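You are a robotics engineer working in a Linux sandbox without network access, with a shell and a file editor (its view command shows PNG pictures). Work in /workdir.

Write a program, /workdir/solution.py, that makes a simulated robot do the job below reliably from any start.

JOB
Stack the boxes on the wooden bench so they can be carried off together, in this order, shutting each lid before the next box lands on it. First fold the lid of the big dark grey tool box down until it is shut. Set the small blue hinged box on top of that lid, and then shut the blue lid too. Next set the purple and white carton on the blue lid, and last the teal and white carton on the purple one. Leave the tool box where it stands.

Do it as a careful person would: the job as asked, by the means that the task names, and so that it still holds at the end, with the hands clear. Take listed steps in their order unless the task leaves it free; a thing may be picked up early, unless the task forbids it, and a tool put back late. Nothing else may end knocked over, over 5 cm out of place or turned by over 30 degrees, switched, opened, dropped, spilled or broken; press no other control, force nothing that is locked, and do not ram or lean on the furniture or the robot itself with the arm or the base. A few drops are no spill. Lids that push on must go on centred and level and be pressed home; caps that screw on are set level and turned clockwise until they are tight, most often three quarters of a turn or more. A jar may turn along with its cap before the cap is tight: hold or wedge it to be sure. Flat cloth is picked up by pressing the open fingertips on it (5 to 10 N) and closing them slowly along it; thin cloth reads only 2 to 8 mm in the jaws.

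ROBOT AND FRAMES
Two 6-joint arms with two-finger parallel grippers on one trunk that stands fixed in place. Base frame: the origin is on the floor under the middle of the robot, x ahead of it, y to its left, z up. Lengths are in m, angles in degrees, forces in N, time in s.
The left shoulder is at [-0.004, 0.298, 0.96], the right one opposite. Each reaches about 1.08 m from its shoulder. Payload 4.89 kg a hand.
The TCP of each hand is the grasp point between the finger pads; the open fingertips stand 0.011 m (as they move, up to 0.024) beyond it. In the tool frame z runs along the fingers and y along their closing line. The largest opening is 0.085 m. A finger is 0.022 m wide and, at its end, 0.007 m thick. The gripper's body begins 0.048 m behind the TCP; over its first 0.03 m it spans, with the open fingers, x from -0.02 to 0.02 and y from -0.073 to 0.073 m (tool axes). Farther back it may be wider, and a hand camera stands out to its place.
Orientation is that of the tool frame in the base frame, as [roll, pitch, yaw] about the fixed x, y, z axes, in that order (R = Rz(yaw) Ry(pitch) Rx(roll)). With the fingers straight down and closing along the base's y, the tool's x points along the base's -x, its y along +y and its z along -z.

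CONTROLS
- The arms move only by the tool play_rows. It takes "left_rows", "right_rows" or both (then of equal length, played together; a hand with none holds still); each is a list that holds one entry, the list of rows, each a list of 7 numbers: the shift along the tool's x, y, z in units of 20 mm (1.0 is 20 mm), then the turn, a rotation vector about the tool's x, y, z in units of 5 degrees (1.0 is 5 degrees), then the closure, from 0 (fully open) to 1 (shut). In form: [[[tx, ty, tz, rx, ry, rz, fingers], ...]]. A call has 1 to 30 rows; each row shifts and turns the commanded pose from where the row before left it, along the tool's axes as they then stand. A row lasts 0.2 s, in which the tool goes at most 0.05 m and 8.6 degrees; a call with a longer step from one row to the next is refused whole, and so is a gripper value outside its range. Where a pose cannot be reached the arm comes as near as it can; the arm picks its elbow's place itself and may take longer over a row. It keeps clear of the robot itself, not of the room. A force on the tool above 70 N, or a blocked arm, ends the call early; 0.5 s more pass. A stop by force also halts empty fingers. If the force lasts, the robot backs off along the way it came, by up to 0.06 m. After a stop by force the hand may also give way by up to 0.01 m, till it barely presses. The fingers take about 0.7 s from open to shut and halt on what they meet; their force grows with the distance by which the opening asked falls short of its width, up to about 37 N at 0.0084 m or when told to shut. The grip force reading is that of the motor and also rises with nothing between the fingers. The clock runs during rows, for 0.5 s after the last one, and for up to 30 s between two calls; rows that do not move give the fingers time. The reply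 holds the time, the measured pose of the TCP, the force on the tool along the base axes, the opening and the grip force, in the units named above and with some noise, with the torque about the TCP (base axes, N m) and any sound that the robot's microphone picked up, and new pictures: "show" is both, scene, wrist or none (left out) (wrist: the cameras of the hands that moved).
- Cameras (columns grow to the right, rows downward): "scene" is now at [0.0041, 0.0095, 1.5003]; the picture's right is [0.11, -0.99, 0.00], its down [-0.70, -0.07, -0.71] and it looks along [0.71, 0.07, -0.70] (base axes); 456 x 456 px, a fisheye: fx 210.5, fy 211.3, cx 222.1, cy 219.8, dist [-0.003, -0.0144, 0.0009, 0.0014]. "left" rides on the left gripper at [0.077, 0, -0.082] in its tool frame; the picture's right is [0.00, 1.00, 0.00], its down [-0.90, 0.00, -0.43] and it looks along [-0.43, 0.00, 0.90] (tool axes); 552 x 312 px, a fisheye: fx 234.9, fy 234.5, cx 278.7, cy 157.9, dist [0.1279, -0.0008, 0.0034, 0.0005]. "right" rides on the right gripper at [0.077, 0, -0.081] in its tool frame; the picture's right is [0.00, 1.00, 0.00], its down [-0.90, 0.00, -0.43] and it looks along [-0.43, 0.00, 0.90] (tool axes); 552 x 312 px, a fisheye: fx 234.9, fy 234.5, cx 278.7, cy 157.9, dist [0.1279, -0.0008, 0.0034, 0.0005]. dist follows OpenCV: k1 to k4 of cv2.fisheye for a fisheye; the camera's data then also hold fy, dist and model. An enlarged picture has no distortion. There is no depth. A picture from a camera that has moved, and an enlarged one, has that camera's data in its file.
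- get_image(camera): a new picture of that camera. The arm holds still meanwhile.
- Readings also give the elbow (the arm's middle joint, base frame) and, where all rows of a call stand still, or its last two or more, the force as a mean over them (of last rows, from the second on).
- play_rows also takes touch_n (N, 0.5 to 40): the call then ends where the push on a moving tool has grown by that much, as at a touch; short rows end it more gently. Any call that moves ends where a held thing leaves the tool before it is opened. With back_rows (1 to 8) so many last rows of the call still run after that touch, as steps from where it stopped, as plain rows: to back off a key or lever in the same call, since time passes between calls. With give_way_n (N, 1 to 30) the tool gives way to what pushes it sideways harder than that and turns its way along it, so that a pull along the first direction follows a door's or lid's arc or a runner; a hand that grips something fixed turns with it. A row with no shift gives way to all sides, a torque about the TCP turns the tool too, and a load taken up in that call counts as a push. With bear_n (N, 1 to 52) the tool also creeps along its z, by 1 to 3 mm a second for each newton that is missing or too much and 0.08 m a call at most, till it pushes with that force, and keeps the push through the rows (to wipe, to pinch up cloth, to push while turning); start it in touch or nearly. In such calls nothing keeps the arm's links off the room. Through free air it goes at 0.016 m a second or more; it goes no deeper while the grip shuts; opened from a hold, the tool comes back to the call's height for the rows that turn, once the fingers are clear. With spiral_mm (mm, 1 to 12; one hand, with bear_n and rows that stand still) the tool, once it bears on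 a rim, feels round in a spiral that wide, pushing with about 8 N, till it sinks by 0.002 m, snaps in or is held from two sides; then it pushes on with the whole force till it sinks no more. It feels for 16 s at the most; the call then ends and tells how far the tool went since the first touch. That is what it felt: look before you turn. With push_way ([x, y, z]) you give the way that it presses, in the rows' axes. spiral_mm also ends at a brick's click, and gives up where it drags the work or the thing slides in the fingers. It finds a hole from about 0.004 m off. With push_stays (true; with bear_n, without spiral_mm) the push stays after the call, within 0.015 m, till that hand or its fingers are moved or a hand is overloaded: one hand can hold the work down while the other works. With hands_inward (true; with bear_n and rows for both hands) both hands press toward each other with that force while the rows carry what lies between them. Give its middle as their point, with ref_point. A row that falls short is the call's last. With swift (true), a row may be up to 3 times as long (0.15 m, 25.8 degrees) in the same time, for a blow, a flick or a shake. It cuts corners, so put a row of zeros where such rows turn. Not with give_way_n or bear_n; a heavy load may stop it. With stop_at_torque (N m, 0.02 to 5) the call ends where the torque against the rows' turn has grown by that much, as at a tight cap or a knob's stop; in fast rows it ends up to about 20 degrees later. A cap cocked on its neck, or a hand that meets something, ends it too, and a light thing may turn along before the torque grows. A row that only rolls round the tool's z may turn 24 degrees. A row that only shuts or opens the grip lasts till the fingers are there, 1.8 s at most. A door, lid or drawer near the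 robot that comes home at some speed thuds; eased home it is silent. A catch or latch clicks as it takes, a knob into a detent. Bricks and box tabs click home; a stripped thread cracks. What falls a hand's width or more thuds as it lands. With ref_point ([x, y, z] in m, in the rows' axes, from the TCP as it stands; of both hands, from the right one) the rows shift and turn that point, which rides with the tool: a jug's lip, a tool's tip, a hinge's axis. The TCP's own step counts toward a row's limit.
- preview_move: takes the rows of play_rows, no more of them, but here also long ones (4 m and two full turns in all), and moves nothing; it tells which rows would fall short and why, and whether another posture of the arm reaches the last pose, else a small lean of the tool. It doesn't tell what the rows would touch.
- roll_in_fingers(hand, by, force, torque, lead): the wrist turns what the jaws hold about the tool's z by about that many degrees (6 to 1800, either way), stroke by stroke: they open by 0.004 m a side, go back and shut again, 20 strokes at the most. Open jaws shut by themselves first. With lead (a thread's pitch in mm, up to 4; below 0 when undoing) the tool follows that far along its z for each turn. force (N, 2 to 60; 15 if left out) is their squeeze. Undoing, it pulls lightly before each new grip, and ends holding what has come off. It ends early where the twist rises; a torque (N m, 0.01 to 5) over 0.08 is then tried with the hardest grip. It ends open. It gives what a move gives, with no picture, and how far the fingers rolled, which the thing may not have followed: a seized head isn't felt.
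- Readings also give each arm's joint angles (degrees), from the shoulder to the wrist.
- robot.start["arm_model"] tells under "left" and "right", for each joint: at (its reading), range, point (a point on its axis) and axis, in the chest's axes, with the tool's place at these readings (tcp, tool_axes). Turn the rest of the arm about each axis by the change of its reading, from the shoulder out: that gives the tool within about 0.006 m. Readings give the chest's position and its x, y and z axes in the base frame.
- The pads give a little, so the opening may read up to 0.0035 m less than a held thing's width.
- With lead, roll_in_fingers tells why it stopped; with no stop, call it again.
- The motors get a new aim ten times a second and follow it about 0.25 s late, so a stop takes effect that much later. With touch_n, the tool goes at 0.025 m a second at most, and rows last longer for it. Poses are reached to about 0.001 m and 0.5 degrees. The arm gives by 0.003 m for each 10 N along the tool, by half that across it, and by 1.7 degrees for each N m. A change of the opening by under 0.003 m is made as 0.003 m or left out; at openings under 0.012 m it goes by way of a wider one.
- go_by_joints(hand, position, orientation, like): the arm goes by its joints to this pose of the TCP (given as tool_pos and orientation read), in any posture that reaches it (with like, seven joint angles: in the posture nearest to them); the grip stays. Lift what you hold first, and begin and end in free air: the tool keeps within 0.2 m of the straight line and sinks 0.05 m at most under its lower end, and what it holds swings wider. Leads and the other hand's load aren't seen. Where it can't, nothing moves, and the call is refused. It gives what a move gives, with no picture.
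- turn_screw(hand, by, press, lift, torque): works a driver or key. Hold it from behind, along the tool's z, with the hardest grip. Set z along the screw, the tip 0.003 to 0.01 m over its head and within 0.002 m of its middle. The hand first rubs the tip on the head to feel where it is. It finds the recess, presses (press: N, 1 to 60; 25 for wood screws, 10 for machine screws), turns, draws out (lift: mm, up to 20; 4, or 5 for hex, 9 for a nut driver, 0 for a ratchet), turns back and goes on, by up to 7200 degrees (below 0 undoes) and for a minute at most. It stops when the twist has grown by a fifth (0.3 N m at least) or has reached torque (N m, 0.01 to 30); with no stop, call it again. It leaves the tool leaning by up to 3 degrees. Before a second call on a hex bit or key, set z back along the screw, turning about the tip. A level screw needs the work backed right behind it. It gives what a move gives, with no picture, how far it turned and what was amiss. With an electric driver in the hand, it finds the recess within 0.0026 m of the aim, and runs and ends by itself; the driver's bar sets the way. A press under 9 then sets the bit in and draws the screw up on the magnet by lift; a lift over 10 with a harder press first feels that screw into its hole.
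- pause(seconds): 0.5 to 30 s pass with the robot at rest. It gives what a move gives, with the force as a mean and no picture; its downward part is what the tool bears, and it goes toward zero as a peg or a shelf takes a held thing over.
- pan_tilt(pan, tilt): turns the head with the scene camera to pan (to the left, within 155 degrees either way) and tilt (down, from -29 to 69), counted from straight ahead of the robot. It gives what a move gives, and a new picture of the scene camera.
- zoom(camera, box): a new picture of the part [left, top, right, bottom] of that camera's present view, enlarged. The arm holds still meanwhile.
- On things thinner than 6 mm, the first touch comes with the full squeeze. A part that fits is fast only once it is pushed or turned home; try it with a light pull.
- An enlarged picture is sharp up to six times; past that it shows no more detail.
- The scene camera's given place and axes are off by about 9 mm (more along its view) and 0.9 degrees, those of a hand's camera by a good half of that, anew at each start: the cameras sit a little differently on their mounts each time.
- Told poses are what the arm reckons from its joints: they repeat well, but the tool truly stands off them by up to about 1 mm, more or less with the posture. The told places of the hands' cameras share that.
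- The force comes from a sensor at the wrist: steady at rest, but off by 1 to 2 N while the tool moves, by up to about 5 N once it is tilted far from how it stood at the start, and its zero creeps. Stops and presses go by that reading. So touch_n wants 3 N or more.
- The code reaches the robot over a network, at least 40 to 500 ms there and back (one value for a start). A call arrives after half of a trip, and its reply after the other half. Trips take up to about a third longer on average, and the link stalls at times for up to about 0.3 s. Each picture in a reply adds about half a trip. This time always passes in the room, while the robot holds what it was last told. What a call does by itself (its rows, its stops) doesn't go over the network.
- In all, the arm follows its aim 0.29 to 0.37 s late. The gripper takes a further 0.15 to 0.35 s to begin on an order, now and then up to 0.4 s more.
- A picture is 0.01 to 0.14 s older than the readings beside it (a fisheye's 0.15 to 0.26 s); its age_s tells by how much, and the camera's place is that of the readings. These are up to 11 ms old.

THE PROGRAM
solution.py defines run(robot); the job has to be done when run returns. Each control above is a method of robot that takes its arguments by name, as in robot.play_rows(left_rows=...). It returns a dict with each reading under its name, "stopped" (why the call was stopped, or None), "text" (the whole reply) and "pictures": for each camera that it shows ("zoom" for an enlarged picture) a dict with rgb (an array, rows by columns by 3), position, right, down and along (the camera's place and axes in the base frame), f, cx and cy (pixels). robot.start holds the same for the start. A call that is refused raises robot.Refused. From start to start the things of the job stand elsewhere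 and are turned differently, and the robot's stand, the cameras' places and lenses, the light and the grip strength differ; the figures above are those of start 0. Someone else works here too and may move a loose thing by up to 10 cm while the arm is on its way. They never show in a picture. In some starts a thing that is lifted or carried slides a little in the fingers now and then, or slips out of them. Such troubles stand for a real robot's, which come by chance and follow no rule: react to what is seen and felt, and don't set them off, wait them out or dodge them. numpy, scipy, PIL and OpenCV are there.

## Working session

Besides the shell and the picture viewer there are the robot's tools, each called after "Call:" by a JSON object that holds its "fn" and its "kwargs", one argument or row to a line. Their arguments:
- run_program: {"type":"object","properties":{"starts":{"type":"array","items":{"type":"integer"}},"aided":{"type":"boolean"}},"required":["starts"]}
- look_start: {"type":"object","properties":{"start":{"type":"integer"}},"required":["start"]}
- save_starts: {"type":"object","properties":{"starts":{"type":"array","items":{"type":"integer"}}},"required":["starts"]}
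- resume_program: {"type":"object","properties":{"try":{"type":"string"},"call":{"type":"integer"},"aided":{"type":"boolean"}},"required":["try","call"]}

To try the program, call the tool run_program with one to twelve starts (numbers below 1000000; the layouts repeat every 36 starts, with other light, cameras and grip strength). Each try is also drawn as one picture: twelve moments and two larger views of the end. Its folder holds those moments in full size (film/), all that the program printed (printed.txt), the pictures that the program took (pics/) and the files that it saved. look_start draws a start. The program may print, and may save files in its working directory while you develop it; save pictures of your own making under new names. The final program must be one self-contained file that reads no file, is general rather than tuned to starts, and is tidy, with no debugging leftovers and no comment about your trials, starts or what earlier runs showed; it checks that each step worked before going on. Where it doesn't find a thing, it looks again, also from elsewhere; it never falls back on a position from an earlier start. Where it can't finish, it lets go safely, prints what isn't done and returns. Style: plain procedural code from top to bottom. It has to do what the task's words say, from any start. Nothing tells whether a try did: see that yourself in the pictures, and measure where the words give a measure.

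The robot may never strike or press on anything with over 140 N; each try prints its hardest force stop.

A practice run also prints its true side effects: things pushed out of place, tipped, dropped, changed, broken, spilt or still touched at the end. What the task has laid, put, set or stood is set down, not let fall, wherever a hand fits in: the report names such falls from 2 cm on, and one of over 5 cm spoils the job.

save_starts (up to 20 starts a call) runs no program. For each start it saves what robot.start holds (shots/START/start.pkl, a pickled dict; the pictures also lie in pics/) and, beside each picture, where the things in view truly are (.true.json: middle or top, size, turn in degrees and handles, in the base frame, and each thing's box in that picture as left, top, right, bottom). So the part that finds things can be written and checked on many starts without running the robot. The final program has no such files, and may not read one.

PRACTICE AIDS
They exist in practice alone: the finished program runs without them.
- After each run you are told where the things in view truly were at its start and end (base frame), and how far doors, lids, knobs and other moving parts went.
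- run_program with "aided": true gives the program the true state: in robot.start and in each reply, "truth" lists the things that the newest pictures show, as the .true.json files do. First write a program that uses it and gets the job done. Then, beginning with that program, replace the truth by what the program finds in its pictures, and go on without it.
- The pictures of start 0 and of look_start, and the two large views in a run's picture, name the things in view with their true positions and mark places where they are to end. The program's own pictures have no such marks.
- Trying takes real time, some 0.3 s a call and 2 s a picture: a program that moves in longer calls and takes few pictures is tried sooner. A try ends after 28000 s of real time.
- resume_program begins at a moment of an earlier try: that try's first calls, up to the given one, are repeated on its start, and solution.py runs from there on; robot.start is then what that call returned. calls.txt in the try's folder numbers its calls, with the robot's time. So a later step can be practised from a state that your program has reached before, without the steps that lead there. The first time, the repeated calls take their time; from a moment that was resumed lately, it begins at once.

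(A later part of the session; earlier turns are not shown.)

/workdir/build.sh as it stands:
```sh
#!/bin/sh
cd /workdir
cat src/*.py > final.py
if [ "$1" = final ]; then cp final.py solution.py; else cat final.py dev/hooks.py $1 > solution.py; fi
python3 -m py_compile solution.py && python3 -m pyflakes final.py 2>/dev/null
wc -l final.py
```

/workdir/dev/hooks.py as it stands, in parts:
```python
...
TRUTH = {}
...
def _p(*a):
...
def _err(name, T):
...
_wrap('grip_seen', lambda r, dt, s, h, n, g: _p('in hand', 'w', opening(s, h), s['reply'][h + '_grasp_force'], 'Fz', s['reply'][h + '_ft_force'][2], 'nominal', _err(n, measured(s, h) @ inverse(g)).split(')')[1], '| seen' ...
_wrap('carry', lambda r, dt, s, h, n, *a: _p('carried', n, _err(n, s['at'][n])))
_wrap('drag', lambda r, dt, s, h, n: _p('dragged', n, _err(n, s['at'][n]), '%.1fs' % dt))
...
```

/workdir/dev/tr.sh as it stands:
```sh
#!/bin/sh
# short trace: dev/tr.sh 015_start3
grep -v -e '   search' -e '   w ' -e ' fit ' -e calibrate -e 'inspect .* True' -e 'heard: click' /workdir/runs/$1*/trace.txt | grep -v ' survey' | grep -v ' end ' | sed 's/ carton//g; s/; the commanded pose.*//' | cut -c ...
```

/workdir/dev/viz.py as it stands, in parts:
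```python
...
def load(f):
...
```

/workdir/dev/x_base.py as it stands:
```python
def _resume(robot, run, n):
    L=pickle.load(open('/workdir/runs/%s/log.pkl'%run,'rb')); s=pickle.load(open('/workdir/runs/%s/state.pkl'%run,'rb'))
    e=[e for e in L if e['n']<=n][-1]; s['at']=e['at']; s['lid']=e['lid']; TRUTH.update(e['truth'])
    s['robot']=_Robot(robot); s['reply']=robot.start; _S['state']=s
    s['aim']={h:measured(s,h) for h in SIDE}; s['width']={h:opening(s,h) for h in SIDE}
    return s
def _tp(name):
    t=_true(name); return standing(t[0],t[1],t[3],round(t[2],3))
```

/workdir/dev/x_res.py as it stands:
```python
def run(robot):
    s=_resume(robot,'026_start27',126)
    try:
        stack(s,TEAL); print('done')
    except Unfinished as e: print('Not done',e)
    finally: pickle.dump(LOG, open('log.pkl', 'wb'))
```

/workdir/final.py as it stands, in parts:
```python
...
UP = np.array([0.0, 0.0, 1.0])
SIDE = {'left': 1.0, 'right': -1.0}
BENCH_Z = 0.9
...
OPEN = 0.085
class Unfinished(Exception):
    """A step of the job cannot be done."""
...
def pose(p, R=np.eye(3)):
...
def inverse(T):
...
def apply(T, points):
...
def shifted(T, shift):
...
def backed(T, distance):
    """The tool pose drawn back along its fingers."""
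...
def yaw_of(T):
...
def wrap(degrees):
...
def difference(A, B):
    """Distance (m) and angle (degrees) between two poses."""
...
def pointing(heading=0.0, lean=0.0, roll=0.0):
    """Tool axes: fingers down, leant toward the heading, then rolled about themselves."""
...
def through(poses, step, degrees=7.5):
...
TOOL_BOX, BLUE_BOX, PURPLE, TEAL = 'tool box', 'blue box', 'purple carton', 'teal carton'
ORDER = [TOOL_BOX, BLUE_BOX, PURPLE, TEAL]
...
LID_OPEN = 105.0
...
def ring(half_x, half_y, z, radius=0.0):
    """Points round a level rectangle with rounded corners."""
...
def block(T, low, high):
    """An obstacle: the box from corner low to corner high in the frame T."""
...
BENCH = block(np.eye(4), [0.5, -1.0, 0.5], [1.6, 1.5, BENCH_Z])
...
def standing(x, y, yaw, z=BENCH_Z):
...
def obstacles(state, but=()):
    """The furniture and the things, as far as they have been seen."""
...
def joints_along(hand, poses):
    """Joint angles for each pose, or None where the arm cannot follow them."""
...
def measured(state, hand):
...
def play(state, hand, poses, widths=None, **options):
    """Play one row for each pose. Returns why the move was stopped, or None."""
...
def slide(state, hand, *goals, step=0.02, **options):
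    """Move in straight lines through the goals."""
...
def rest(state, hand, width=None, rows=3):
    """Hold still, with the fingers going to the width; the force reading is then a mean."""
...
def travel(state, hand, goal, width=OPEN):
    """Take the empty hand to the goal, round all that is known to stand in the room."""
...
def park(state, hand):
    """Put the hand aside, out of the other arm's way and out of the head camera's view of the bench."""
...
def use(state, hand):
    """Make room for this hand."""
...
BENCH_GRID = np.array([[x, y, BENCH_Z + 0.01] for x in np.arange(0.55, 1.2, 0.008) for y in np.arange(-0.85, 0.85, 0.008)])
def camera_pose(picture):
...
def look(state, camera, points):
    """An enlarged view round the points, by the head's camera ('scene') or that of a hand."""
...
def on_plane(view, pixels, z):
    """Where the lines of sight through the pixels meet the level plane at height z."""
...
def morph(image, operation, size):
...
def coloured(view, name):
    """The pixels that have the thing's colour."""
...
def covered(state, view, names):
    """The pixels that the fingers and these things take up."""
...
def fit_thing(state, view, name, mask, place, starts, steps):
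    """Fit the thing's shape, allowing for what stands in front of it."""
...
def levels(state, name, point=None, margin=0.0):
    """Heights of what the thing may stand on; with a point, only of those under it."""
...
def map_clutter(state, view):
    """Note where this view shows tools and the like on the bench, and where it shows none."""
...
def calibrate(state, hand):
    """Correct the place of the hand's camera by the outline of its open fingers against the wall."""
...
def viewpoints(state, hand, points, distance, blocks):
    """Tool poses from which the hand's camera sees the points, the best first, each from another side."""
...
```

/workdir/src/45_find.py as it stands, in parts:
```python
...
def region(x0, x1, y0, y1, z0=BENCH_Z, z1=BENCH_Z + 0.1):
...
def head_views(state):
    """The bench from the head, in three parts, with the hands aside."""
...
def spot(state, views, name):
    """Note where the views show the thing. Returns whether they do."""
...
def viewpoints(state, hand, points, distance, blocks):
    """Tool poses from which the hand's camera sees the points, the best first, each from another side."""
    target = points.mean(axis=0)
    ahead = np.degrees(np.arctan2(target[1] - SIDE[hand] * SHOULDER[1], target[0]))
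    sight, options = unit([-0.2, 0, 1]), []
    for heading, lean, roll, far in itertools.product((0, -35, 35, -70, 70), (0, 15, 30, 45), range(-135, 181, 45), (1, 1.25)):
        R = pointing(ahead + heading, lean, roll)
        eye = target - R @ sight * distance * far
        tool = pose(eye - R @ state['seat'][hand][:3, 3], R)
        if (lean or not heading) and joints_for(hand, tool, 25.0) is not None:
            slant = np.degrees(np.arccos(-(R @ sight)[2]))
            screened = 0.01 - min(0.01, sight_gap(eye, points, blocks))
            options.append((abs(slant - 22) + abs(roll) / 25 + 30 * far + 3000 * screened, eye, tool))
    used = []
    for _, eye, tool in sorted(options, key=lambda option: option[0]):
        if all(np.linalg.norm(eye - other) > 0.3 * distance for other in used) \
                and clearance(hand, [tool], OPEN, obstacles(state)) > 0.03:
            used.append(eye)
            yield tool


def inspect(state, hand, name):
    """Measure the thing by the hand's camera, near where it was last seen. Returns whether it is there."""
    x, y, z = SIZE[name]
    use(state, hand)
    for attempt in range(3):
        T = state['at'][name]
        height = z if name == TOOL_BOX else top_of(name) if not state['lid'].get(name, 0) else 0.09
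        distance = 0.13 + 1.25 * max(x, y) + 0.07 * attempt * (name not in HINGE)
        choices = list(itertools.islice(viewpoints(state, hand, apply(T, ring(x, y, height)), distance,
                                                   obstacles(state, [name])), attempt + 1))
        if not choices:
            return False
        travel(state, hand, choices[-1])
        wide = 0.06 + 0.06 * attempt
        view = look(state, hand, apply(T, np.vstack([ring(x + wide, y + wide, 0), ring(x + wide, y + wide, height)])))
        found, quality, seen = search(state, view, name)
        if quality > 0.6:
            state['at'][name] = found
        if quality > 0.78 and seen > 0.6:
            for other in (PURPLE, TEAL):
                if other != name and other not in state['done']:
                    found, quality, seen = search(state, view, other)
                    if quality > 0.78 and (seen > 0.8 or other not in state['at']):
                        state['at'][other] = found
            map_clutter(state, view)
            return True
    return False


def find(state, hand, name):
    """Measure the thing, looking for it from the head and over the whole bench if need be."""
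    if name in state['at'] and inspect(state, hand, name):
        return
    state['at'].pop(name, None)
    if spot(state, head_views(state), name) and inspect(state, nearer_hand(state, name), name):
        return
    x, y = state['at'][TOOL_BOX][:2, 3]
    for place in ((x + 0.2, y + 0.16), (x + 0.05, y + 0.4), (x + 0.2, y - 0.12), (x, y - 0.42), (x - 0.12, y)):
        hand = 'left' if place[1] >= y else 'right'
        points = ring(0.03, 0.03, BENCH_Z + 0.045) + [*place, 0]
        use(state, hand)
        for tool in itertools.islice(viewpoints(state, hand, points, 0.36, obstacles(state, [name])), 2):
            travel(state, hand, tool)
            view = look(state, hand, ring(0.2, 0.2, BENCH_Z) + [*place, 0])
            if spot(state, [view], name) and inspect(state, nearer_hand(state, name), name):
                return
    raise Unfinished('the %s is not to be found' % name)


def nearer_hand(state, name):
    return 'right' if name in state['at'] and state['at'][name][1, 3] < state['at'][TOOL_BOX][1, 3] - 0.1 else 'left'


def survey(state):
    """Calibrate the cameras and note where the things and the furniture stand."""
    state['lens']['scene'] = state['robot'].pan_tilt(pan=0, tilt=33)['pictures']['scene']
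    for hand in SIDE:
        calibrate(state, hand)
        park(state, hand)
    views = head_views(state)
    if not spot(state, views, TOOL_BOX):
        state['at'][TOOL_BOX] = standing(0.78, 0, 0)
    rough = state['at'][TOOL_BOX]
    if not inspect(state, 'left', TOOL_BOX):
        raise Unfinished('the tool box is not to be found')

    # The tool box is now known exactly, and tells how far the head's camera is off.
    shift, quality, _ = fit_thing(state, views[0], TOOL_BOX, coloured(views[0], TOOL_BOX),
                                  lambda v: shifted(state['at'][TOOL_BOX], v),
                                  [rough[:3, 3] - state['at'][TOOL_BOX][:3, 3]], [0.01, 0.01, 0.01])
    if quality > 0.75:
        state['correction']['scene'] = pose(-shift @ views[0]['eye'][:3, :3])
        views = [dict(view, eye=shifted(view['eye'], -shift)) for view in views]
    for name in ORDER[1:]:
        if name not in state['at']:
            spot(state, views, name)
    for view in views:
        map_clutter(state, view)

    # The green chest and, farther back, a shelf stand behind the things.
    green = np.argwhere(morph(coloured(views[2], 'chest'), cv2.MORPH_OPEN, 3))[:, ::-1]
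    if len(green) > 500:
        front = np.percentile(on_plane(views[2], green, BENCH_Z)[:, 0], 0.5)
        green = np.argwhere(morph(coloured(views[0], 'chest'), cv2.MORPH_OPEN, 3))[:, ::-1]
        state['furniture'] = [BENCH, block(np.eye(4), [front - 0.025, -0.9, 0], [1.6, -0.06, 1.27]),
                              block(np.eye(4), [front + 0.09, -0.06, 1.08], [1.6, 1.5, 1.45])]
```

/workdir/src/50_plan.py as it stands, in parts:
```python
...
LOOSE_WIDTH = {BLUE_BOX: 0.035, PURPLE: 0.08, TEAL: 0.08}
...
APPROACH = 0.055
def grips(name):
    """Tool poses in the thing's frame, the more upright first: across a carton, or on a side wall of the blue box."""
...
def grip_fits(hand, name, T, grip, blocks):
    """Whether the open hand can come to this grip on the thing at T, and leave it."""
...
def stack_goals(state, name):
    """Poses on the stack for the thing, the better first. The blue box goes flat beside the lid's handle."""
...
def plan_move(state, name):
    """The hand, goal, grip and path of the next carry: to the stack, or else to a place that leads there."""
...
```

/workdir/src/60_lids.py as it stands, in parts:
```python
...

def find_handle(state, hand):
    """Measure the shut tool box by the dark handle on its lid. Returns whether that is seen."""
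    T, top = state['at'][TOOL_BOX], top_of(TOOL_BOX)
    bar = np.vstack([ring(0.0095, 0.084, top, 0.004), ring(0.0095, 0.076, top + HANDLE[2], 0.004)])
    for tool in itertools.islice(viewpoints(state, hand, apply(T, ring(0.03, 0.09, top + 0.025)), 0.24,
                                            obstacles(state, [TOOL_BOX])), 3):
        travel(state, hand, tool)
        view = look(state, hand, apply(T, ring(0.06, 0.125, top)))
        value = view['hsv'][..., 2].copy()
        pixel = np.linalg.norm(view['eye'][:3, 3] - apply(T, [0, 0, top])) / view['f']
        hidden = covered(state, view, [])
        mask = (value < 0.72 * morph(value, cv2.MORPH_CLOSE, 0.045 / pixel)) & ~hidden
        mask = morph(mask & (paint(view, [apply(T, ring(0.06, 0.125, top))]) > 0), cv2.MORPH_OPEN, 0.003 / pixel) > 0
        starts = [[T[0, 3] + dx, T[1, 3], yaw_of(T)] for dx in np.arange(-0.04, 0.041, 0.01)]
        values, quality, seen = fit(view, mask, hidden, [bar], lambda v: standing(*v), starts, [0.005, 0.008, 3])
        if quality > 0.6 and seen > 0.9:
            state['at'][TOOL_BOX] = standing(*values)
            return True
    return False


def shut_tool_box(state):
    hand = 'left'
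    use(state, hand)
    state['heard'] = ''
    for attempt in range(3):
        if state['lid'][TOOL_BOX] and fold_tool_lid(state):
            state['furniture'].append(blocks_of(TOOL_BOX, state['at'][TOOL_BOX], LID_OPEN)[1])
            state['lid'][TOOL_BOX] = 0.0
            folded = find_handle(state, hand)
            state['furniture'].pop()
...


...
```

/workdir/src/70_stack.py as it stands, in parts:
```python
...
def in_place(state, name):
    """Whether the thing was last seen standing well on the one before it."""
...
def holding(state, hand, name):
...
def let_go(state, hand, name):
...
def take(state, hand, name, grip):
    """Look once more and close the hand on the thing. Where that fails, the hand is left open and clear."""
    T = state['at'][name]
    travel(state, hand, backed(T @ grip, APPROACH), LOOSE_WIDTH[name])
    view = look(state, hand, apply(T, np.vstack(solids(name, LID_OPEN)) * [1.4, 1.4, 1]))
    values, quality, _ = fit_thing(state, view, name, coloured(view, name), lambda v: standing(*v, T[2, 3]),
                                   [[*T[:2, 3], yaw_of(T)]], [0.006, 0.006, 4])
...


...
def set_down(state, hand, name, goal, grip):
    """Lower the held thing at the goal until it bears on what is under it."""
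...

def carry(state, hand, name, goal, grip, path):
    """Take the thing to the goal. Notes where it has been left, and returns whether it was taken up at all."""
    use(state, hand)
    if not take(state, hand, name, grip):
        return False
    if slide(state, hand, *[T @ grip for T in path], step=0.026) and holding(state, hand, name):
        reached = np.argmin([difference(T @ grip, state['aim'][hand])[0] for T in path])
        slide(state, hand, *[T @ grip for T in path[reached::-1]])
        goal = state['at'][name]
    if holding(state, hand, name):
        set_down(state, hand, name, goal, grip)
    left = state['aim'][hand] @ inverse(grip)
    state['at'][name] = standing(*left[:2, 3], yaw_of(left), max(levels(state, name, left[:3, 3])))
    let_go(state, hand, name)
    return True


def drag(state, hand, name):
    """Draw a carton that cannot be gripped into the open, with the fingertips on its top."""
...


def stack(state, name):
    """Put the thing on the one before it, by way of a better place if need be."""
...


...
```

Call:
{"fn": "resume_program", "kwargs": {
  "try": "026_start27",
  "call": 126,
  "aided": true
}}

```text
start 27: the program ran to its end; ended at 461 s after 66 calls; force stops 0; side effects: none; picture: runs/029_start27/film.png
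truly, at the start (base frame, m): second tool box lid middle [1.004, 0.1, 1.117], turned to 105.0 degrees (shut 0.0, open 105.0); lunch box middle [0.788, -0.5, 0.921], turned -123.0 degrees; lunch box lid middle [0.882, -0.561, 1.01], turned to 105.0 degrees (shut 0.0, open 105.0); staple carton middle [0.751, 0.48, 0.922], turned 122.0 degrees
truly, at the end (base frame, m): second tool box lid middle [0.827, 0.1, 1.067], turned to -0.0 degrees (shut 0.0, open 105.0); lunch box middle [0.825, -0.057, 1.101], turned -1.0 degrees; lunch box lid middle [0.825, -0.06, 1.147], turned to -0.0 degrees (shut 0.0, open 105.0); staple carton middle [0.83, -0.046, 1.176], turned 164.0 degrees; anchor carton middle [1.013, 0.195, 0.922], turned 121.0 degrees; tool box middle [0.828, 0.1, 0.962], turned -90.0 degrees
truly, parts that move: second tool box lid turns from 0 (shut) to 105 (open) degrees: 105 at the start, -0 to 105 on the way, -0 at the end; lunch box lid turns from 0 (shut) to 105 (open) degrees: 105 at the start, -0 to 105 on the way, -0 at the end; cord cleat drawer slides from 0 (shut) to 160 (open) mm: 0 at the start, 0 to 0 on the way, 0 at the end; key blank drawer slides from 0 (shut) to 160 (open) mm: 0 at the start, 0 to 0 on the way, 0 at the end; stair button drawer slides from 0 (shut) to 160 (open) mm: 0 at the start, 0 to 0 on the way, 0 at the end; mending plate drawer slides from 0 (shut) to 160 (open) mm: -0 at the start, -0 to -0 on the way, -0 at the end; hinge pin drawer slides from 0 (shut) to 160 (open) mm: 0 at the start, 0 to 0 on the way, 0 at the end; finger pull drawer slides from 0 (shut) to 160 (open) mm: 0 at the start, 0 to 0 on the way, 0 at the end
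Not done the teal carton is not to be found
```

```bash
cd /workdir && dev/tr.sh 029_start27
```

```text
  3   308 plan teal None 0.0s
  3   308 dragplan [1.015 0.164] -> [1.012 0.211] lean 50 3.5s
  8   329 dragged teal (1.012 0.211 0.900 121) err -5.3 45.7 0.5 yaw -0.6 tilt 0/0 3.7s
  8   329 inspect left teal False
 22   356 plan teal None 0.0s
 22   356 dragplan [1.019 0.163] -> [1.016 0.21 ] lean 50 3.1s
 26   371 dragged teal (1.016 0.210 0.900 121) err 2.9 15.2 0.5 yaw 0.1 tilt 0/0 3.1s
 26   371 inspect left teal False
 36   392 inspect left teal False
 39   396 inspect left teal False
 45   408 inspect left teal False
```

```bash
cd /workdir && grep -e search -e inspect runs/029_start27/trace.txt | cut -c1-140; cat > dev/d3.py <<'E'
import pickle,sys
sys.path.insert(0,'/workdir'); from final import *
s=pickle.load(open('runs/026_start27/state.pkl','rb'))
for y in (0.12,0.164,0.195,0.211,0.25):
  for x in (0.98,1.012,1.05,1.1):
    T=s['at'][TEAL]=standing(x,y,121)
    v=list(itertools.islice(viewpoints(s,'left',apply(T,ring(0.045,0.03,0.045)),0.13+1.25*0.045,obstacles(s,[TEAL])),4))
    print(x,y,len(v),end=' | ')
  print()
E
python3 dev/d3.py; python3 dev/lv.py 029_start27 dev/out.png 5 250 inspect find
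```

```text
  3   308    search teal carton (1.015 0.164 0.900 121) err -2.3 -1.0 0.5 yaw -0.6 tilt 0/0 q 0.96 s 0.91 0.2s
  3   308 inspect left teal carton True
  8   329 inspect left teal carton False
 13   337    search teal carton (0.626 0.848 0.900 -128) err -390.8 683.2 0.5 yaw 109.8 tilt 0/0 q 0.60 s 1.00 0.1s
 19   350    search teal carton (1.022 0.164 0.900 126) err 4.5 -0.7 0.5 yaw 4.5 tilt 0/0 q 1.00 s 0.21 0.1s
 22   356    search teal carton (1.019 0.163 0.900 121) err 2.1 -1.6 0.5 yaw -0.9 tilt 0/0 q 0.87 s 1.00 0.1s
 22   356 inspect left teal carton True
 26   371 inspect left teal carton False
 32   382    search teal carton (0.631 0.858 0.900 -130) err -381.5 663.0 0.5 yaw 109.3 tilt 0/0 q 0.55 s 1.00 0.1s
 36   392    search teal carton (1.013 0.193 0.900 121) err 0.3 -2.0 0.5 yaw -0.0 tilt 0/0 q 0.91 s 0.99 0.3s
 36   392 inspect left teal carton False
 39   396    search teal carton (1.014 0.192 0.900 121) err 1.2 -3.4 0.5 yaw -0.1 tilt 0/0 q 0.93 s 1.00 0.1s
 39   396 inspect left teal carton False
 45   408    search teal carton (1.014 0.195 0.900 121) err 1.2 -0.4 0.5 yaw 0.4 tilt 0/0 q 0.81 s 0.98 0.1s
 45   408 inspect left teal carton False
0.98 0.12 0 | 1.012 0.12 0 | 1.05 0.12 0 | 1.1 0.12 0 | 
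0.98 0.164 0 | 1.012 0.164 0 | 1.05 0.164 0 | 1.1 0.164 0 | 
0.98 0.195 0 | 1.012 0.195 0 | 1.05 0.195 0 | 1.1 0.195 0 | 
0.98 0.211 0 | 1.012 0.211 0 | 1.05 0.211 0 | 1.1 0.211 0 | 
0.98 0.25 2 | 1.012 0.25 1 | 1.05 0.25 2 | 1.1 0.25 1 | 
(750, 1250, 3)
```

View /workdir/dev/out.png

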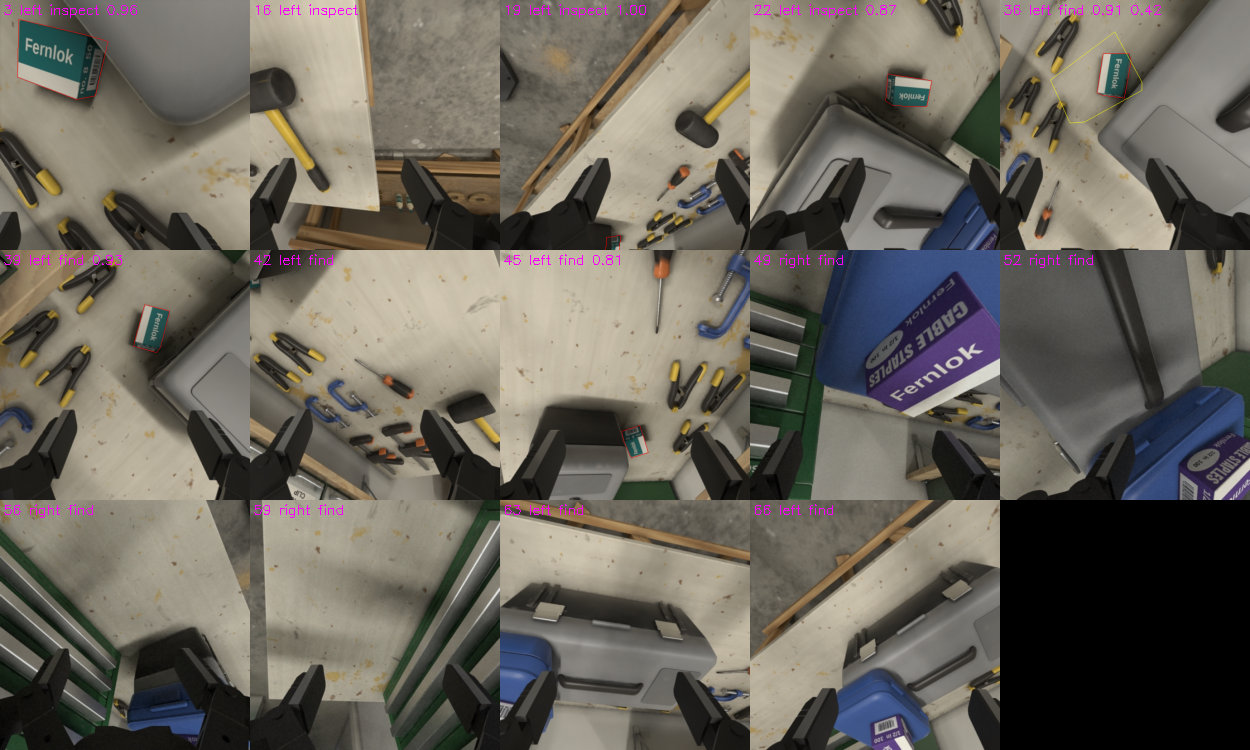

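```bash
cd /workdir && python3 - <<'E'
p='src/45_find.py'; s=open(p).read()
old="""    for heading, lean, roll, far in itertools.product((0, -35, 35, -70, 70), (0, 15, 30, 45), range(-135, 181, 45), (1, 1.25)):
        R = pointing(ahead + heading, lean, roll)
        eye = target - R @ sight * distance * far
"""
new="""    for heading, lean, roll, far in itertools.product((0, -35, 35, -70, 70), (0, 15, 30, 45), range(-135, 181, 45),
                                                      (0, 0.05, 0.11, 0.18)):
        R = pointing(ahead + heading, lean, roll)
        eye = target - R @ sight * (distance + far)
"""
assert old in s
s=s.replace(old,new).replace("+ 30 * far +","+ 180 * far +"); open(p,'w').write(s)
E
./build.sh "dev/x_base.py dev/x_res.py"; time python3 dev/d3.py
```

```text
1256 final.py
0.98 0.12 4 | 1.012 0.12 4 | 1.05 0.12 4 | 1.1 0.12 3 | 
0.98 0.164 4 | 1.012 0.164 4 | 1.05 0.164 4 | 1.1 0.164 4 | 
0.98 0.195 4 | 1.012 0.195 4 | 1.05 0.195 4 | 1.1 0.195 4 | 
0.98 0.211 4 | 1.012 0.211 4 | 1.05 0.211 4 | 1.1 0.211 4 | 
0.98 0.25 4 | 1.012 0.25 4 | 1.05 0.25 4 | 1.1 0.25 4 | 
real	0m2.170s
user	0m2.286s
sys	0m0.072s
```

Call:
{"fn": "resume_program", "kwargs": {
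  "try": "026_start27",
  "call": 126,
  "aided": true
}}

```text
start 27: the program ran to its end; ended at 410 s after 38 calls; force stops 0; side effects: none; picture: runs/030_start27/film.png
truly, at the start (base frame, m): second tool box lid middle [1.004, 0.1, 1.117], turned to 105.0 degrees (shut 0.0, open 105.0); lunch box middle [0.788, -0.5, 0.921], turned -123.0 degrees; lunch box lid middle [0.882, -0.561, 1.01], turned to 105.0 degrees (shut 0.0, open 105.0); staple carton middle [0.751, 0.48, 0.922], turned 122.0 degrees
truly, at the end (base frame, m): second tool box lid middle [0.827, 0.1, 1.067], turned to -0.0 degrees (shut 0.0, open 105.0); lunch box middle [0.825, -0.057, 1.101], turned -1.0 degrees; lunch box lid middle [0.825, -0.06, 1.146], turned to -0.0 degrees (shut 0.0, open 105.0); staple carton middle [0.83, -0.046, 1.176], turned 164.0 degrees; anchor carton middle [0.827, -0.046, 1.221], turned 164.0 degrees; tool box middle [0.828, 0.1, 0.961], turned -90.0 degrees
truly, parts that move: second tool box lid turns from 0 (shut) to 105 (open) degrees: 105 at the start, -0 to 105 on the way, -0 at the end; lunch box lid turns from 0 (shut) to 105 (open) degrees: 105 at the start, -0 to 105 on the way, -0 at the end; cord cleat drawer slides from 0 (shut) to 160 (open) mm: 0 at the start, 0 to 0 on the way, 0 at the end; key blank drawer slides from 0 (shut) to 160 (open) mm: 0 at the start, 0 to 0 on the way, 0 at the end; stair button drawer slides from 0 (shut) to 160 (open) mm: 0 at the start, 0 to 0 on the way, 0 at the end; mending plate drawer slides from 0 (shut) to 160 (open) mm: -0 at the start, -0 to -0 on the way, -0 at the end; hinge pin drawer slides from 0 (shut) to 160 (open) mm: 0 at the start, 0 to 0 on the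 way, 0 at the end; mirror clip drawer slides from 0 (shut) to 160 (open) mm: -0 at the start, -0 to -0 on the way, -0 at the end
done
```

```bash
cd /workdir && dev/tr.sh 030_start27
```

```text
  4   315 plan teal None 0.0s
  4   315 dragplan [1.019 0.163] -> [1.015 0.21 ] lean 50 3.0s
  8   327 dragged teal (1.015 0.210 0.900 121) err -2.5 20.1 0.5 yaw 1.4 tilt 0/0 3.0s
 12   342 plan teal None 0.0s
 12   342 dragplan [1.018 0.187] -> [0.967 0.411] lean 60 2.8s
 18   366 dragged teal (0.967 0.411 0.900 120) err -1.7 1.5 0.5 yaw -1.1 tilt 0/0 2.9s
 22   373 plan teal left goal (0.829 -0.048 1.199 164) grip (0.00 0.00) lean 35 0.1s
 28   386 take teal True w 0.0591 12.1 Fz 0.8 (0.970 0.409 0.900 120) err 0.7 -0.2 -0.4 yaw -0.7 tilt 0/0
 31   394 in hand w 0.0591 12.6 Fz -0.8 nominal  err 0.9 0.1 0.7 yaw -0.2 tilt 0/0 | seen  err 1.9 -0.2 0.3 yaw -0.2 tilt 0/0
 35   404 carried teal (0.828 -0.046 1.199 164) err 1.0 -0.2 0.5 yaw -0.2 tilt 0/0
```

```bash
cd /workdir && cat > dev/x_16.py <<'E'
def run(robot):
    s=_resume(robot,'019_start16',76); hand='right'; rng=np.random.default_rng(1)
    for k in range(14):
            T=s['at'][BLUE_BOX]=_tp(BLUE_BOX)
            if TRUTH['lunch box']['tilt']>3 or TRUTH['lunch box lid']['now']<100: print('end',TRUTH['lunch box'],TRUTH['lunch box lid']['now']); return
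            blocks=obstacles(s,[BLUE_BOX])
            for t in range(40):
                goal=standing(0.83,-0.42,yaw_of(T)+rng.uniform(-60,60))
                gs=[g for g in grips(BLUE_BOX)[:12] if grip_fits(hand,BLUE_BOX,T,g,blocks) and grip_fits(hand,BLUE_BOX,goal,g,blocks) and joints_along(hand,through([T@g,shifted(goal@g,UP*0.25),shifted(goal@g,[0,0.05,0.25])],0.03))]
                if gs: break
            grip=gs[0]; tool=T@grip
            travel(s,hand,backed(tool,0.055),0.035)
            st=slide(s,hand,tool,step=0.005,touch_n=5)
            rest(s,hand,0,5)
            home=goal@grip; h=rng.choice([0.25,0.25,0.18,0.12])
            st=slide(s,hand,shifted(tool,UP*0.06),shifted(home,[0,-0.06,h]),step=0.025)
            if not st:
                poses=through([s['aim'][hand],shifted(home,[0,0.06,h])],0.025); w=rng.choice([0.005,0.007,0.012])
                play(s,hand,poses,w)
            rest(s,hand,0.035,6); play(s,hand,[s['aim'][hand]],show='both')
            b=TRUTH['lunch box']; print(h,st and st[:20],w,b['centre'],'turned',wrap(b['yaw']+90-yaw_of(goal)).round(),'tilt',b['tilt'],'lid',TRUTH['lunch box lid']['now'])
            slide(s,hand,shifted(s['aim'][hand],UP*(0.25-h+0.001)))
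E
./build.sh "dev/x_base.py dev/x_16.py"
```

```text
1256 final.py
```

Call:
{"fn": "resume_program", "kwargs": {
  "try": "019_start16",
  "call": 76,
  "aided": true
}}

```text
start 16: the program crashed; ended at 176 s after 6 calls; force stops 0; side effects: lunch box was let fall 2 cm into its place; picture: runs/031_start16/film.png
truly, at the start (base frame, m): second tool box lid middle [0.995, 0.106, 1.117], turned to 105.0 degrees (shut 0.0, open 105.0); lunch box middle [0.846, -0.215, 0.921], turned -162.0 degrees; lunch box lid middle [0.88, -0.321, 1.01], turned to 105.0 degrees (shut 0.0, open 105.0); staple carton middle [0.698, 0.42, 0.922], turned 166.0 degrees; anchor carton middle [0.784, 0.555, 0.922], turned -83.0 degrees
truly, at the end (base frame, m): second tool box lid middle [0.818, 0.106, 1.067], turned to -0.0 degrees (shut 0.0, open 105.0); lunch box middle [0.861, -0.248, 0.922], turned -82.0 degrees; lunch box lid middle [0.971, -0.231, 1.01], turned to 105.0 degrees (shut 0.0, open 105.0); staple carton middle [0.698, 0.42, 0.922], turned 166.0 degrees; anchor carton middle [0.784, 0.555, 0.922], turned -83.0 degrees; third fitting chest drawer middle [1.116, -0.45, 1.041], slid to 0.0 (shut 0.0, open 0.215); bottom fitting chest drawer middle [1.112, -0.45, 0.959], slid to 0.0 (shut 0.0, open 0.215); second fitting chest drawer middle [1.116, -0.45, 1.111], slid to 0.0 (shut 0.0, open 0.215); top fitting chest drawer middle [1.116, -0.45, 1.18], slid to 0.0 (shut 0.0, open 0.215)
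truly, parts that move: second tool box lid turns from 0 (shut) to 105 (open) degrees: 105 at the start, -0 to 105 on the way, -0 at the end; lunch box lid turns from 0 (shut) to 105 (open) degrees: 105 at the start, 105 to 105 on the way, 105 at the end; top fitting chest drawer slides from 0 (shut) to 215 (open) mm: 0 at the start, 0 to 0 on the way, 0 at the end; second fitting chest drawer slides from 0 (shut) to 215 (open) mm: 0 at the start, 0 to 0 on the way, 0 at the end; third fitting chest drawer slides from 0 (shut) to 215 (open) mm: 0 at the start, 0 to 0 on the way, 0 at the end; bottom fitting chest drawer slides from 0 (shut) to 215 (open) mm: 0 at the start, 0 to 0 on the way, 0 at the end
Traceback (most recent call last):
  File "solution.py", line 1366, in run
    b=TRUTH['lunch box']; print(h,st and st[:20],w,b['centre'],'turned',wrap(b['yaw']+90-yaw_of(goal)).round(),'tilt',b['tilt'],'lid',TRUTH['lunch box lid']['now'])
                                                 ^
UnboundLocalError: cannot access local variable 'w' where it is not associated with a value
```

```bash
cd /workdir && cat runs/031_start16/trace.txt | cut -c1-250; tail -8 runs/031_start16/calls.txt; ls runs/031_start16/film
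```

```text
  4   170    STOP stopped in row 7 (right hand): the held thing left the tool; the commanded pose is now the measured one
75 161.1 s play_rows
76 161.3 s zoom
77 164.2 s play_rows
78 167.5 s play_rows
79 170.0 s play_rows
80 172.1 s play_rows
81 174.8 s play_rows
82 176.0 s play_rows
00_161s.png
01_161s.png
02_170s.png
03_170s.png
04_170s.png
05_170s.png
06_176s.png
07_176s.png
08_176s.png
09_176s.png
10_176s.png
11_176s.png
```

View /workdir/runs/031_start16/film.png

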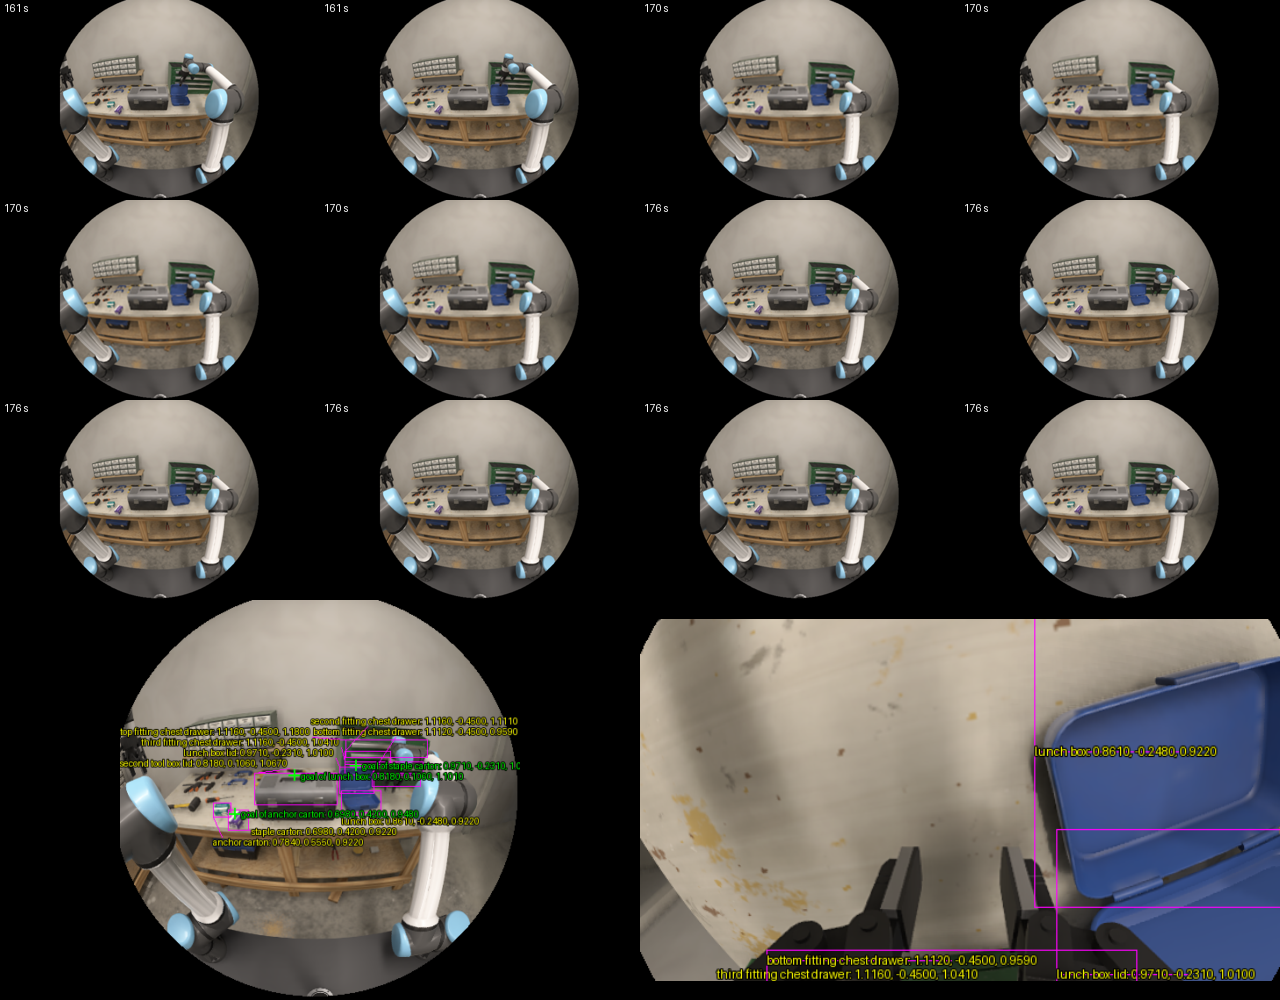

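```bash
cd /workdir && sed -i 's/home=goal@grip; h=/w=0; home=goal@grip; h=/' dev/x_16.py && ./build.sh "dev/x_base.py dev/x_16.py"
```

```text
1256 final.py
```

Call:
{"fn": "resume_program", "kwargs": {
  "try": "019_start16",
  "call": 76,
  "aided": true
}}

```text
start 16: the program ran to its end; ended at 201 s after 16 calls; force stops 0; side effects: crew lunch box tipped; crew lunch box was dropped, not set down; lunch box was let fall 6 cm into its place; picture: runs/032_start16/film.png
truly, at the start (base frame, m): second tool box lid middle [0.995, 0.106, 1.117], turned to 105.0 degrees (shut 0.0, open 105.0); lunch box middle [0.846, -0.215, 0.921], turned -162.0 degrees; lunch box lid middle [0.88, -0.321, 1.01], turned to 105.0 degrees (shut 0.0, open 105.0); staple carton middle [0.698, 0.42, 0.922], turned 166.0 degrees; anchor carton middle [0.784, 0.555, 0.922], turned -83.0 degrees
truly, at the end (base frame, m): second tool box lid middle [0.818, 0.106, 1.067], turned to -0.0 degrees (shut 0.0, open 105.0); lunch box middle [0.835, -0.533, 0.962], turned -154.0 degrees; lunch box lid middle [0.897, -0.659, 0.936], turned to 105.0 degrees (shut 0.0, open 105.0); staple carton middle [0.698, 0.42, 0.922], turned 166.0 degrees; anchor carton middle [0.784, 0.555, 0.922], turned -83.0 degrees; top fitting chest drawer middle [1.116, -0.45, 1.18], slid to 0.0 (shut 0.0, open 0.215); second fitting chest drawer middle [1.116, -0.45, 1.111], slid to 0.0 (shut 0.0, open 0.215); third fitting chest drawer middle [1.116, -0.45, 1.041], slid to 0.0 (shut 0.0, open 0.215); bottom fitting chest drawer middle [1.112, -0.45, 0.959], slid to -0.0 (shut 0.0, open 0.215)
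truly, parts that move: second tool box lid turns from 0 (shut) to 105 (open) degrees: 105 at the start, -0 to 105 on the way, -0 at the end; lunch box lid turns from 0 (shut) to 105 (open) degrees: 105 at the start, 104.9 to 105 on the way, 105 at the end; top fitting chest drawer slides from 0 (shut) to 215 (open) mm: 0 at the start, 0 to 0 on the way, 0 at the end; second fitting chest drawer slides from 0 (shut) to 215 (open) mm: 0 at the start, 0 to 0 on the way, 0 at the end; third fitting chest drawer slides from 0 (shut) to 215 (open) mm: 0 at the start, 0 to 0 on the way, 0 at the end; bottom fitting chest drawer slides from 0 (shut) to 215 (open) mm: 0 at the start, 0 to 0 on the way, -0 at the end
0.12 None 0.012 [0.797, -0.483, 0.922] turned 1.0 tilt 0 lid 105.0
0.12 None 0.007 [0.835, -0.533, 0.962] turned -0.0 tilt 49 lid 105.0
end {'name': 'lunch box', 'centre': [0.835, -0.533, 0.962], 'size': [0.21, 0.138, 0.043], 'yaw': -154.0, 'tilt': 49, 'foot_top_z': [0.895, 1.028]} 105.0
```

```bash
cd /workdir && python3 - <<'E'
p='src/45_find.py'; s=open(p).read()
old=s[s.index("def find(state"):]
new='''def nearer_hand(state, name):
    return 'right' if name in state['at'] and state['at'][name][1, 3] < state['at'][TOOL_BOX][1, 3] - 0.1 else 'left'


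def searching_views(state, name):
    """Views in which to look for a thing: from the head, round the tool box, and over the whole bench."""
    yield head_views(state)
    for place in ((0.2, 0.16), (0.05, 0.4), (0.2, -0.12), (0, -0.42), (-0.12, 0)) if TOOL_BOX in state['at'] else ():
        hand, T = 'left' if place[1] >= 0 else 'right', state['at'][TOOL_BOX] @ pose([*place, 0])
        use(state, hand)
        for tool in itertools.islice(viewpoints(state, hand, apply(T, ring(0.03, 0.03, 0.045)), 0.36, obstacles(state)), 2):
            travel(state, hand, tool)
            yield [look(state, hand, apply(T, ring(0.2, 0.2, 0)))]
    for hand, side in SIDE.items():
        use(state, hand)
        travel(state, hand, pose([0.5, 0.25 * side, 1.4], pointing(0, 50)))
        yield [look(state, hand, region(0.6, 1.1, -0.3 * side, 0.7 * side))]


def find(state, hand, name):
    """Measure the thing, looking for it all over the bench if need be."""
    if name in state['at'] and inspect(state, hand, name):
        return
    state['at'].pop(name, None)
    for views in searching_views(state, name):
        if spot(state, views, name) and inspect(state, nearer_hand(state, name), name):
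            return
        state['at'].pop(name, None)
    raise Unfinished('the %s is not to be found' % name)


def survey(state):
    """Calibrate the cameras and note where the things and the furniture stand."""
    state['lens']['scene'] = state['robot'].pan_tilt(pan=0, tilt=33)['pictures']['scene']
    for hand in SIDE:
        calibrate(state, hand)
        park(state, hand)
    views = head_views(state)
    spot(state, views, TOOL_BOX)
    find(state, 'left', TOOL_BOX)

    # The tool box is now known exactly, and tells how far the head's camera is off.
    starts = [[x, y, 0] for x in (0, -0.04, 0.04) for y in (0, -0.03, 0.03)]
    shift, quality, _ = fit_thing(state, views[0], TOOL_BOX, coloured(views[0], TOOL_BOX),
                                  lambda v: shifted(state['at'][TOOL_BOX], v), starts, [0.01, 0.01, 0.01])
    if quality > 0.75:
        state['correction']['scene'] = state['correction']['scene'] @ pose(-shift @ views[0]['eye'][:3, :3])
        views = [dict(view, eye=shifted(view['eye'], -shift)) for view in views]
    for name in ORDER[1:]:
        if name not in state['at']:
            spot(state, views, name)
    for view in views:
        map_clutter(state, view)

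    # Behind the things stand a green chest on the right and, farther back, a shelf on the left.
    green = np.argwhere(morph(coloured(views[2], 'chest'), cv2.MORPH_OPEN, 3))[:, ::-1]
    if len(green) > 500:
        front = np.percentile(on_plane(views[2], green, BENCH_Z)[:, 0], 0.5)
        state['furniture'] = [BENCH, block(np.eye(4), [front - 0.025, -0.9, 0], [1.6, 0, 1.27]),
                              block(np.eye(4), [front + 0.09, 0, 1.08], [1.6, 1.5, 1.45])]

'''
s=s.replace(old,new); open(p,'w').write(s)
E
./build.sh; python3 - <<'E'
import pickle,sys,json,glob
sys.path.insert(0,'/workdir'); from final import *
L=pickle.load(open('runs/015_start8/log.pkl','rb')); s=pickle.load(open('runs/015_start8/state.pkl','rb'))
tiles=[]
for run in ('015_start8','026_start1','026_start16'):
    L=pickle.load(open('runs/%s/log.pkl'%run,'rb'))
    e=[e for e in L if e['camera']=='scene'][2]
    rgb=cv2.imdecode(e['jpg'],1); v=dict(e['view'],rgb=rgb,hsv=cv2.cvtColor(rgb.astype(np.float32)/255,cv2.COLOR_RGB2HSV))
    m=morph(coloured(v,'chest'),cv2.MORPH_OPEN,3); g=np.argwhere(m)[:,::-1]
    print(run,len(g),np.percentile(on_plane(v,g,BENCH_Z)[:,0],[0.1,0.5,2,5]))
    im=rgb[...,::-1].copy(); im[morph(m,cv2.MORPH_GRADIENT,3)>0]=(0,0,255); tiles.append(cv2.resize(im,(420,420)))
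cv2.imwrite('dev/out.png',np.hstack(tiles))
E
```

```text
1260 final.py
015_start8 26703 [1.03414016 1.04004332 1.05175618 1.07575149]
026_start1 28977 [0.99919547 1.00473803 1.01611562 1.03938407]
026_start16 18842 [1.03438935 1.04036749 1.05226026 1.08269315]
```

View /workdir/dev/out.png

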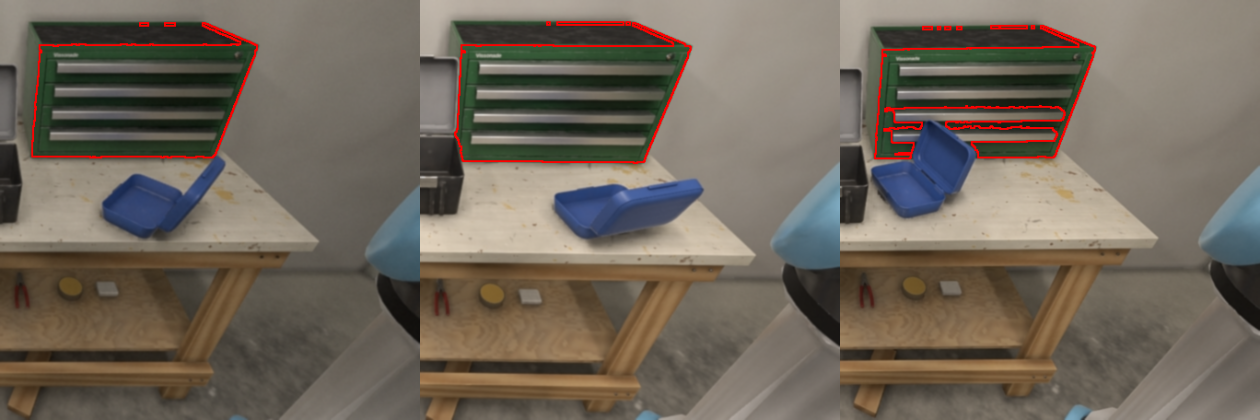

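```bash
cd /workdir && python3 - <<'E'
p='src/70_stack.py'; s=open(p).read()
old=s[s.index("def carry(state"):s.index("def drag(state")]
new='''def carry(state, hand, name, goal, grip, path):
    """Take the gripped thing to the goal and note where it is left. Returns whether it stayed in the hand."""
    if slide(state, hand, *[T @ grip for T in path], step=0.026) and holding(state, hand, name):
        reached = np.argmin([difference(T @ grip, state['aim'][hand])[0] for T in path])
        slide(state, hand, *[T @ grip for T in path[reached::-1]])
        goal = state['at'][name]
    if holding(state, hand, name):
        set_down(state, hand, name, goal, grip)
    kept, left = holding(state, hand, name), state['aim'][hand] @ inverse(grip)
    state['at'][name] = standing(*left[:2, 3], yaw_of(left), max(levels(state, name, left[:3, 3])))
    let_go(state, hand, name)
    return kept


'''
s=s.replace(old,new)
s=s.replace('''    T = state['at'][name]
    travel(state, hand, backed(T @ grip, APPROACH), LOOSE_WIDTH[name])
''','''    T = state['at'][name]
    use(state, hand)
    travel(state, hand, backed(T @ grip, APPROACH), LOOSE_WIDTH[name])
''')
old=s[s.index("def stack(state"):]
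new='''def check_below(state, name):
    """Measure again what the thing is to stand on, and put that right if need be."""
    if name == BLUE_BOX:
        find_handle(state, 'left')
    elif name == PURPLE:
        find(state, 'right', BLUE_BOX)
    else:
        stack(state, PURPLE)


def stack(state, name):
    """Put the thing on the one before it, by way of a better place if need be. What has slipped is set down anew."""
    hand, slipped, tried = nearer_hand(state, name), False, False
    for attempt in range(12):
        find(state, hand, name)
        if tried and (name == BLUE_BOX or not in_place(state, name)):
            check_below(state, name)
        if in_place(state, name) and not slipped:
            return
        move, tried = plan_move(state, name), False
        if move:
            hand, goal, grip, path = move
            if take(state, hand, name, grip):
                slipped = not carry(state, hand, name, goal, grip, path)
                tried = difference(state['at'][name], stack_goals(state, name)[0])[0] < 0.2 + 0.2 * (name == BLUE_BOX)
        elif in_place(state, name):
            return
        elif name == BLUE_BOX:
            break
        else:
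            hand = nearer_hand(state, name)
            drag(state, hand, name)
    raise Unfinished('the %s could not be put in its place' % name)


# ---------------------------------------------------------------- the job

STEPS = [('look the bench over', survey),
         ('shut the tool box', shut_tool_box),
         ('set the blue box on the tool box', stack, BLUE_BOX),
         ('shut the blue box', shut_blue_box),
         ('set the purple carton on the blue box', stack, PURPLE),
         ('set the teal carton on the purple one', stack, TEAL)]


def first_state(robot):
    pictures = robot.start['pictures']
    state = {'robot': robot, 'reply': robot.start, 'heard': '', 'at': {},
             'lid': {TOOL_BOX: LID_OPEN, BLUE_BOX: LID_OPEN}, 'clutter': np.zeros(len(BENCH_GRID), np.uint8),
             'furniture': [BENCH, block(np.eye(4), [0.92, -0.9, 0], [1.6, 1.5, 1.27])],
             'lens': dict(pictures), 'correction': {camera: np.eye(4) for camera in pictures}}
    state['aim'] = {hand: measured(state, hand) for hand in SIDE}
    state['width'] = {hand: OPEN for hand in SIDE}
    state['seat'] = {hand: inverse(state['aim'][hand]) @ camera_pose(pictures[hand]) for hand in SIDE}
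    return state


def withdraw(state):
    """Set down whatever is still held, and take the hands clear."""
    for hand in SIDE:
        try:
            for name in (BLUE_BOX, PURPLE):
                if holding(state, hand, name):
                    slide(state, hand, shifted(state['aim'][hand], UP * -0.35), step=0.005, touch_n=4)
                    let_go(state, hand, name)
            park(state, hand)
        except (Unfinished, state['robot'].Refused) as why:
            print('The %s hand stays where it is: %s.' % (hand, why))


def run(robot):
    state = first_state(robot)
    steps, failures = list(STEPS), 0
    while steps and failures < 2:
        words, step, *things = steps[0]
        try:
            step(state, *things)
            steps, failures = steps[1:], 0
        except (Unfinished, robot.Refused) as why:
            print('Could not %s: %s.' % (words, why))
            failures += 1
            withdraw(state)
    withdraw(state)
    print('Not done: %s.' % '; '.join(step[0] for step in steps) if steps else 'The boxes are shut and stacked.')
'''
s=s.replace(old,new); open(p,'w').write(s)

p='src/45_find.py'; s=open(p).read()
old='''                if other != name and other not in state['done']:
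'''
new='''                if other != name and (other not in state['at'] or state['at'][other][2, 3] == BENCH_Z):
'''
assert old in s
s=s.replace(old,new); open(p,'w').write(s)

p='src/60_lids.py'; s=open(p).read()
old=s[s.index("def find_handle"):s.index("def shut_tool_box")]
new=old.replace('''    for tool in itertools''','''    use(state, hand)
    for tool in itertools''').replace("hidden = covered(state, view, [])","hidden = covered(state, view, {BLUE_BOX} & set(state['at']))").replace("seen > 0.9","seen > 0.75")
s=s.replace(old,new); open(p,'w').write(s)
p='dev/hooks.py'; s=open(p).read()
s=s.replace("_p('carried', n, _err(n, s['at'][n]))","_p('carried', n, r, _err(n, s['at'][n]))")
open(p,'w').write(s)
E
./build.sh
```

```text
1292 final.py
```

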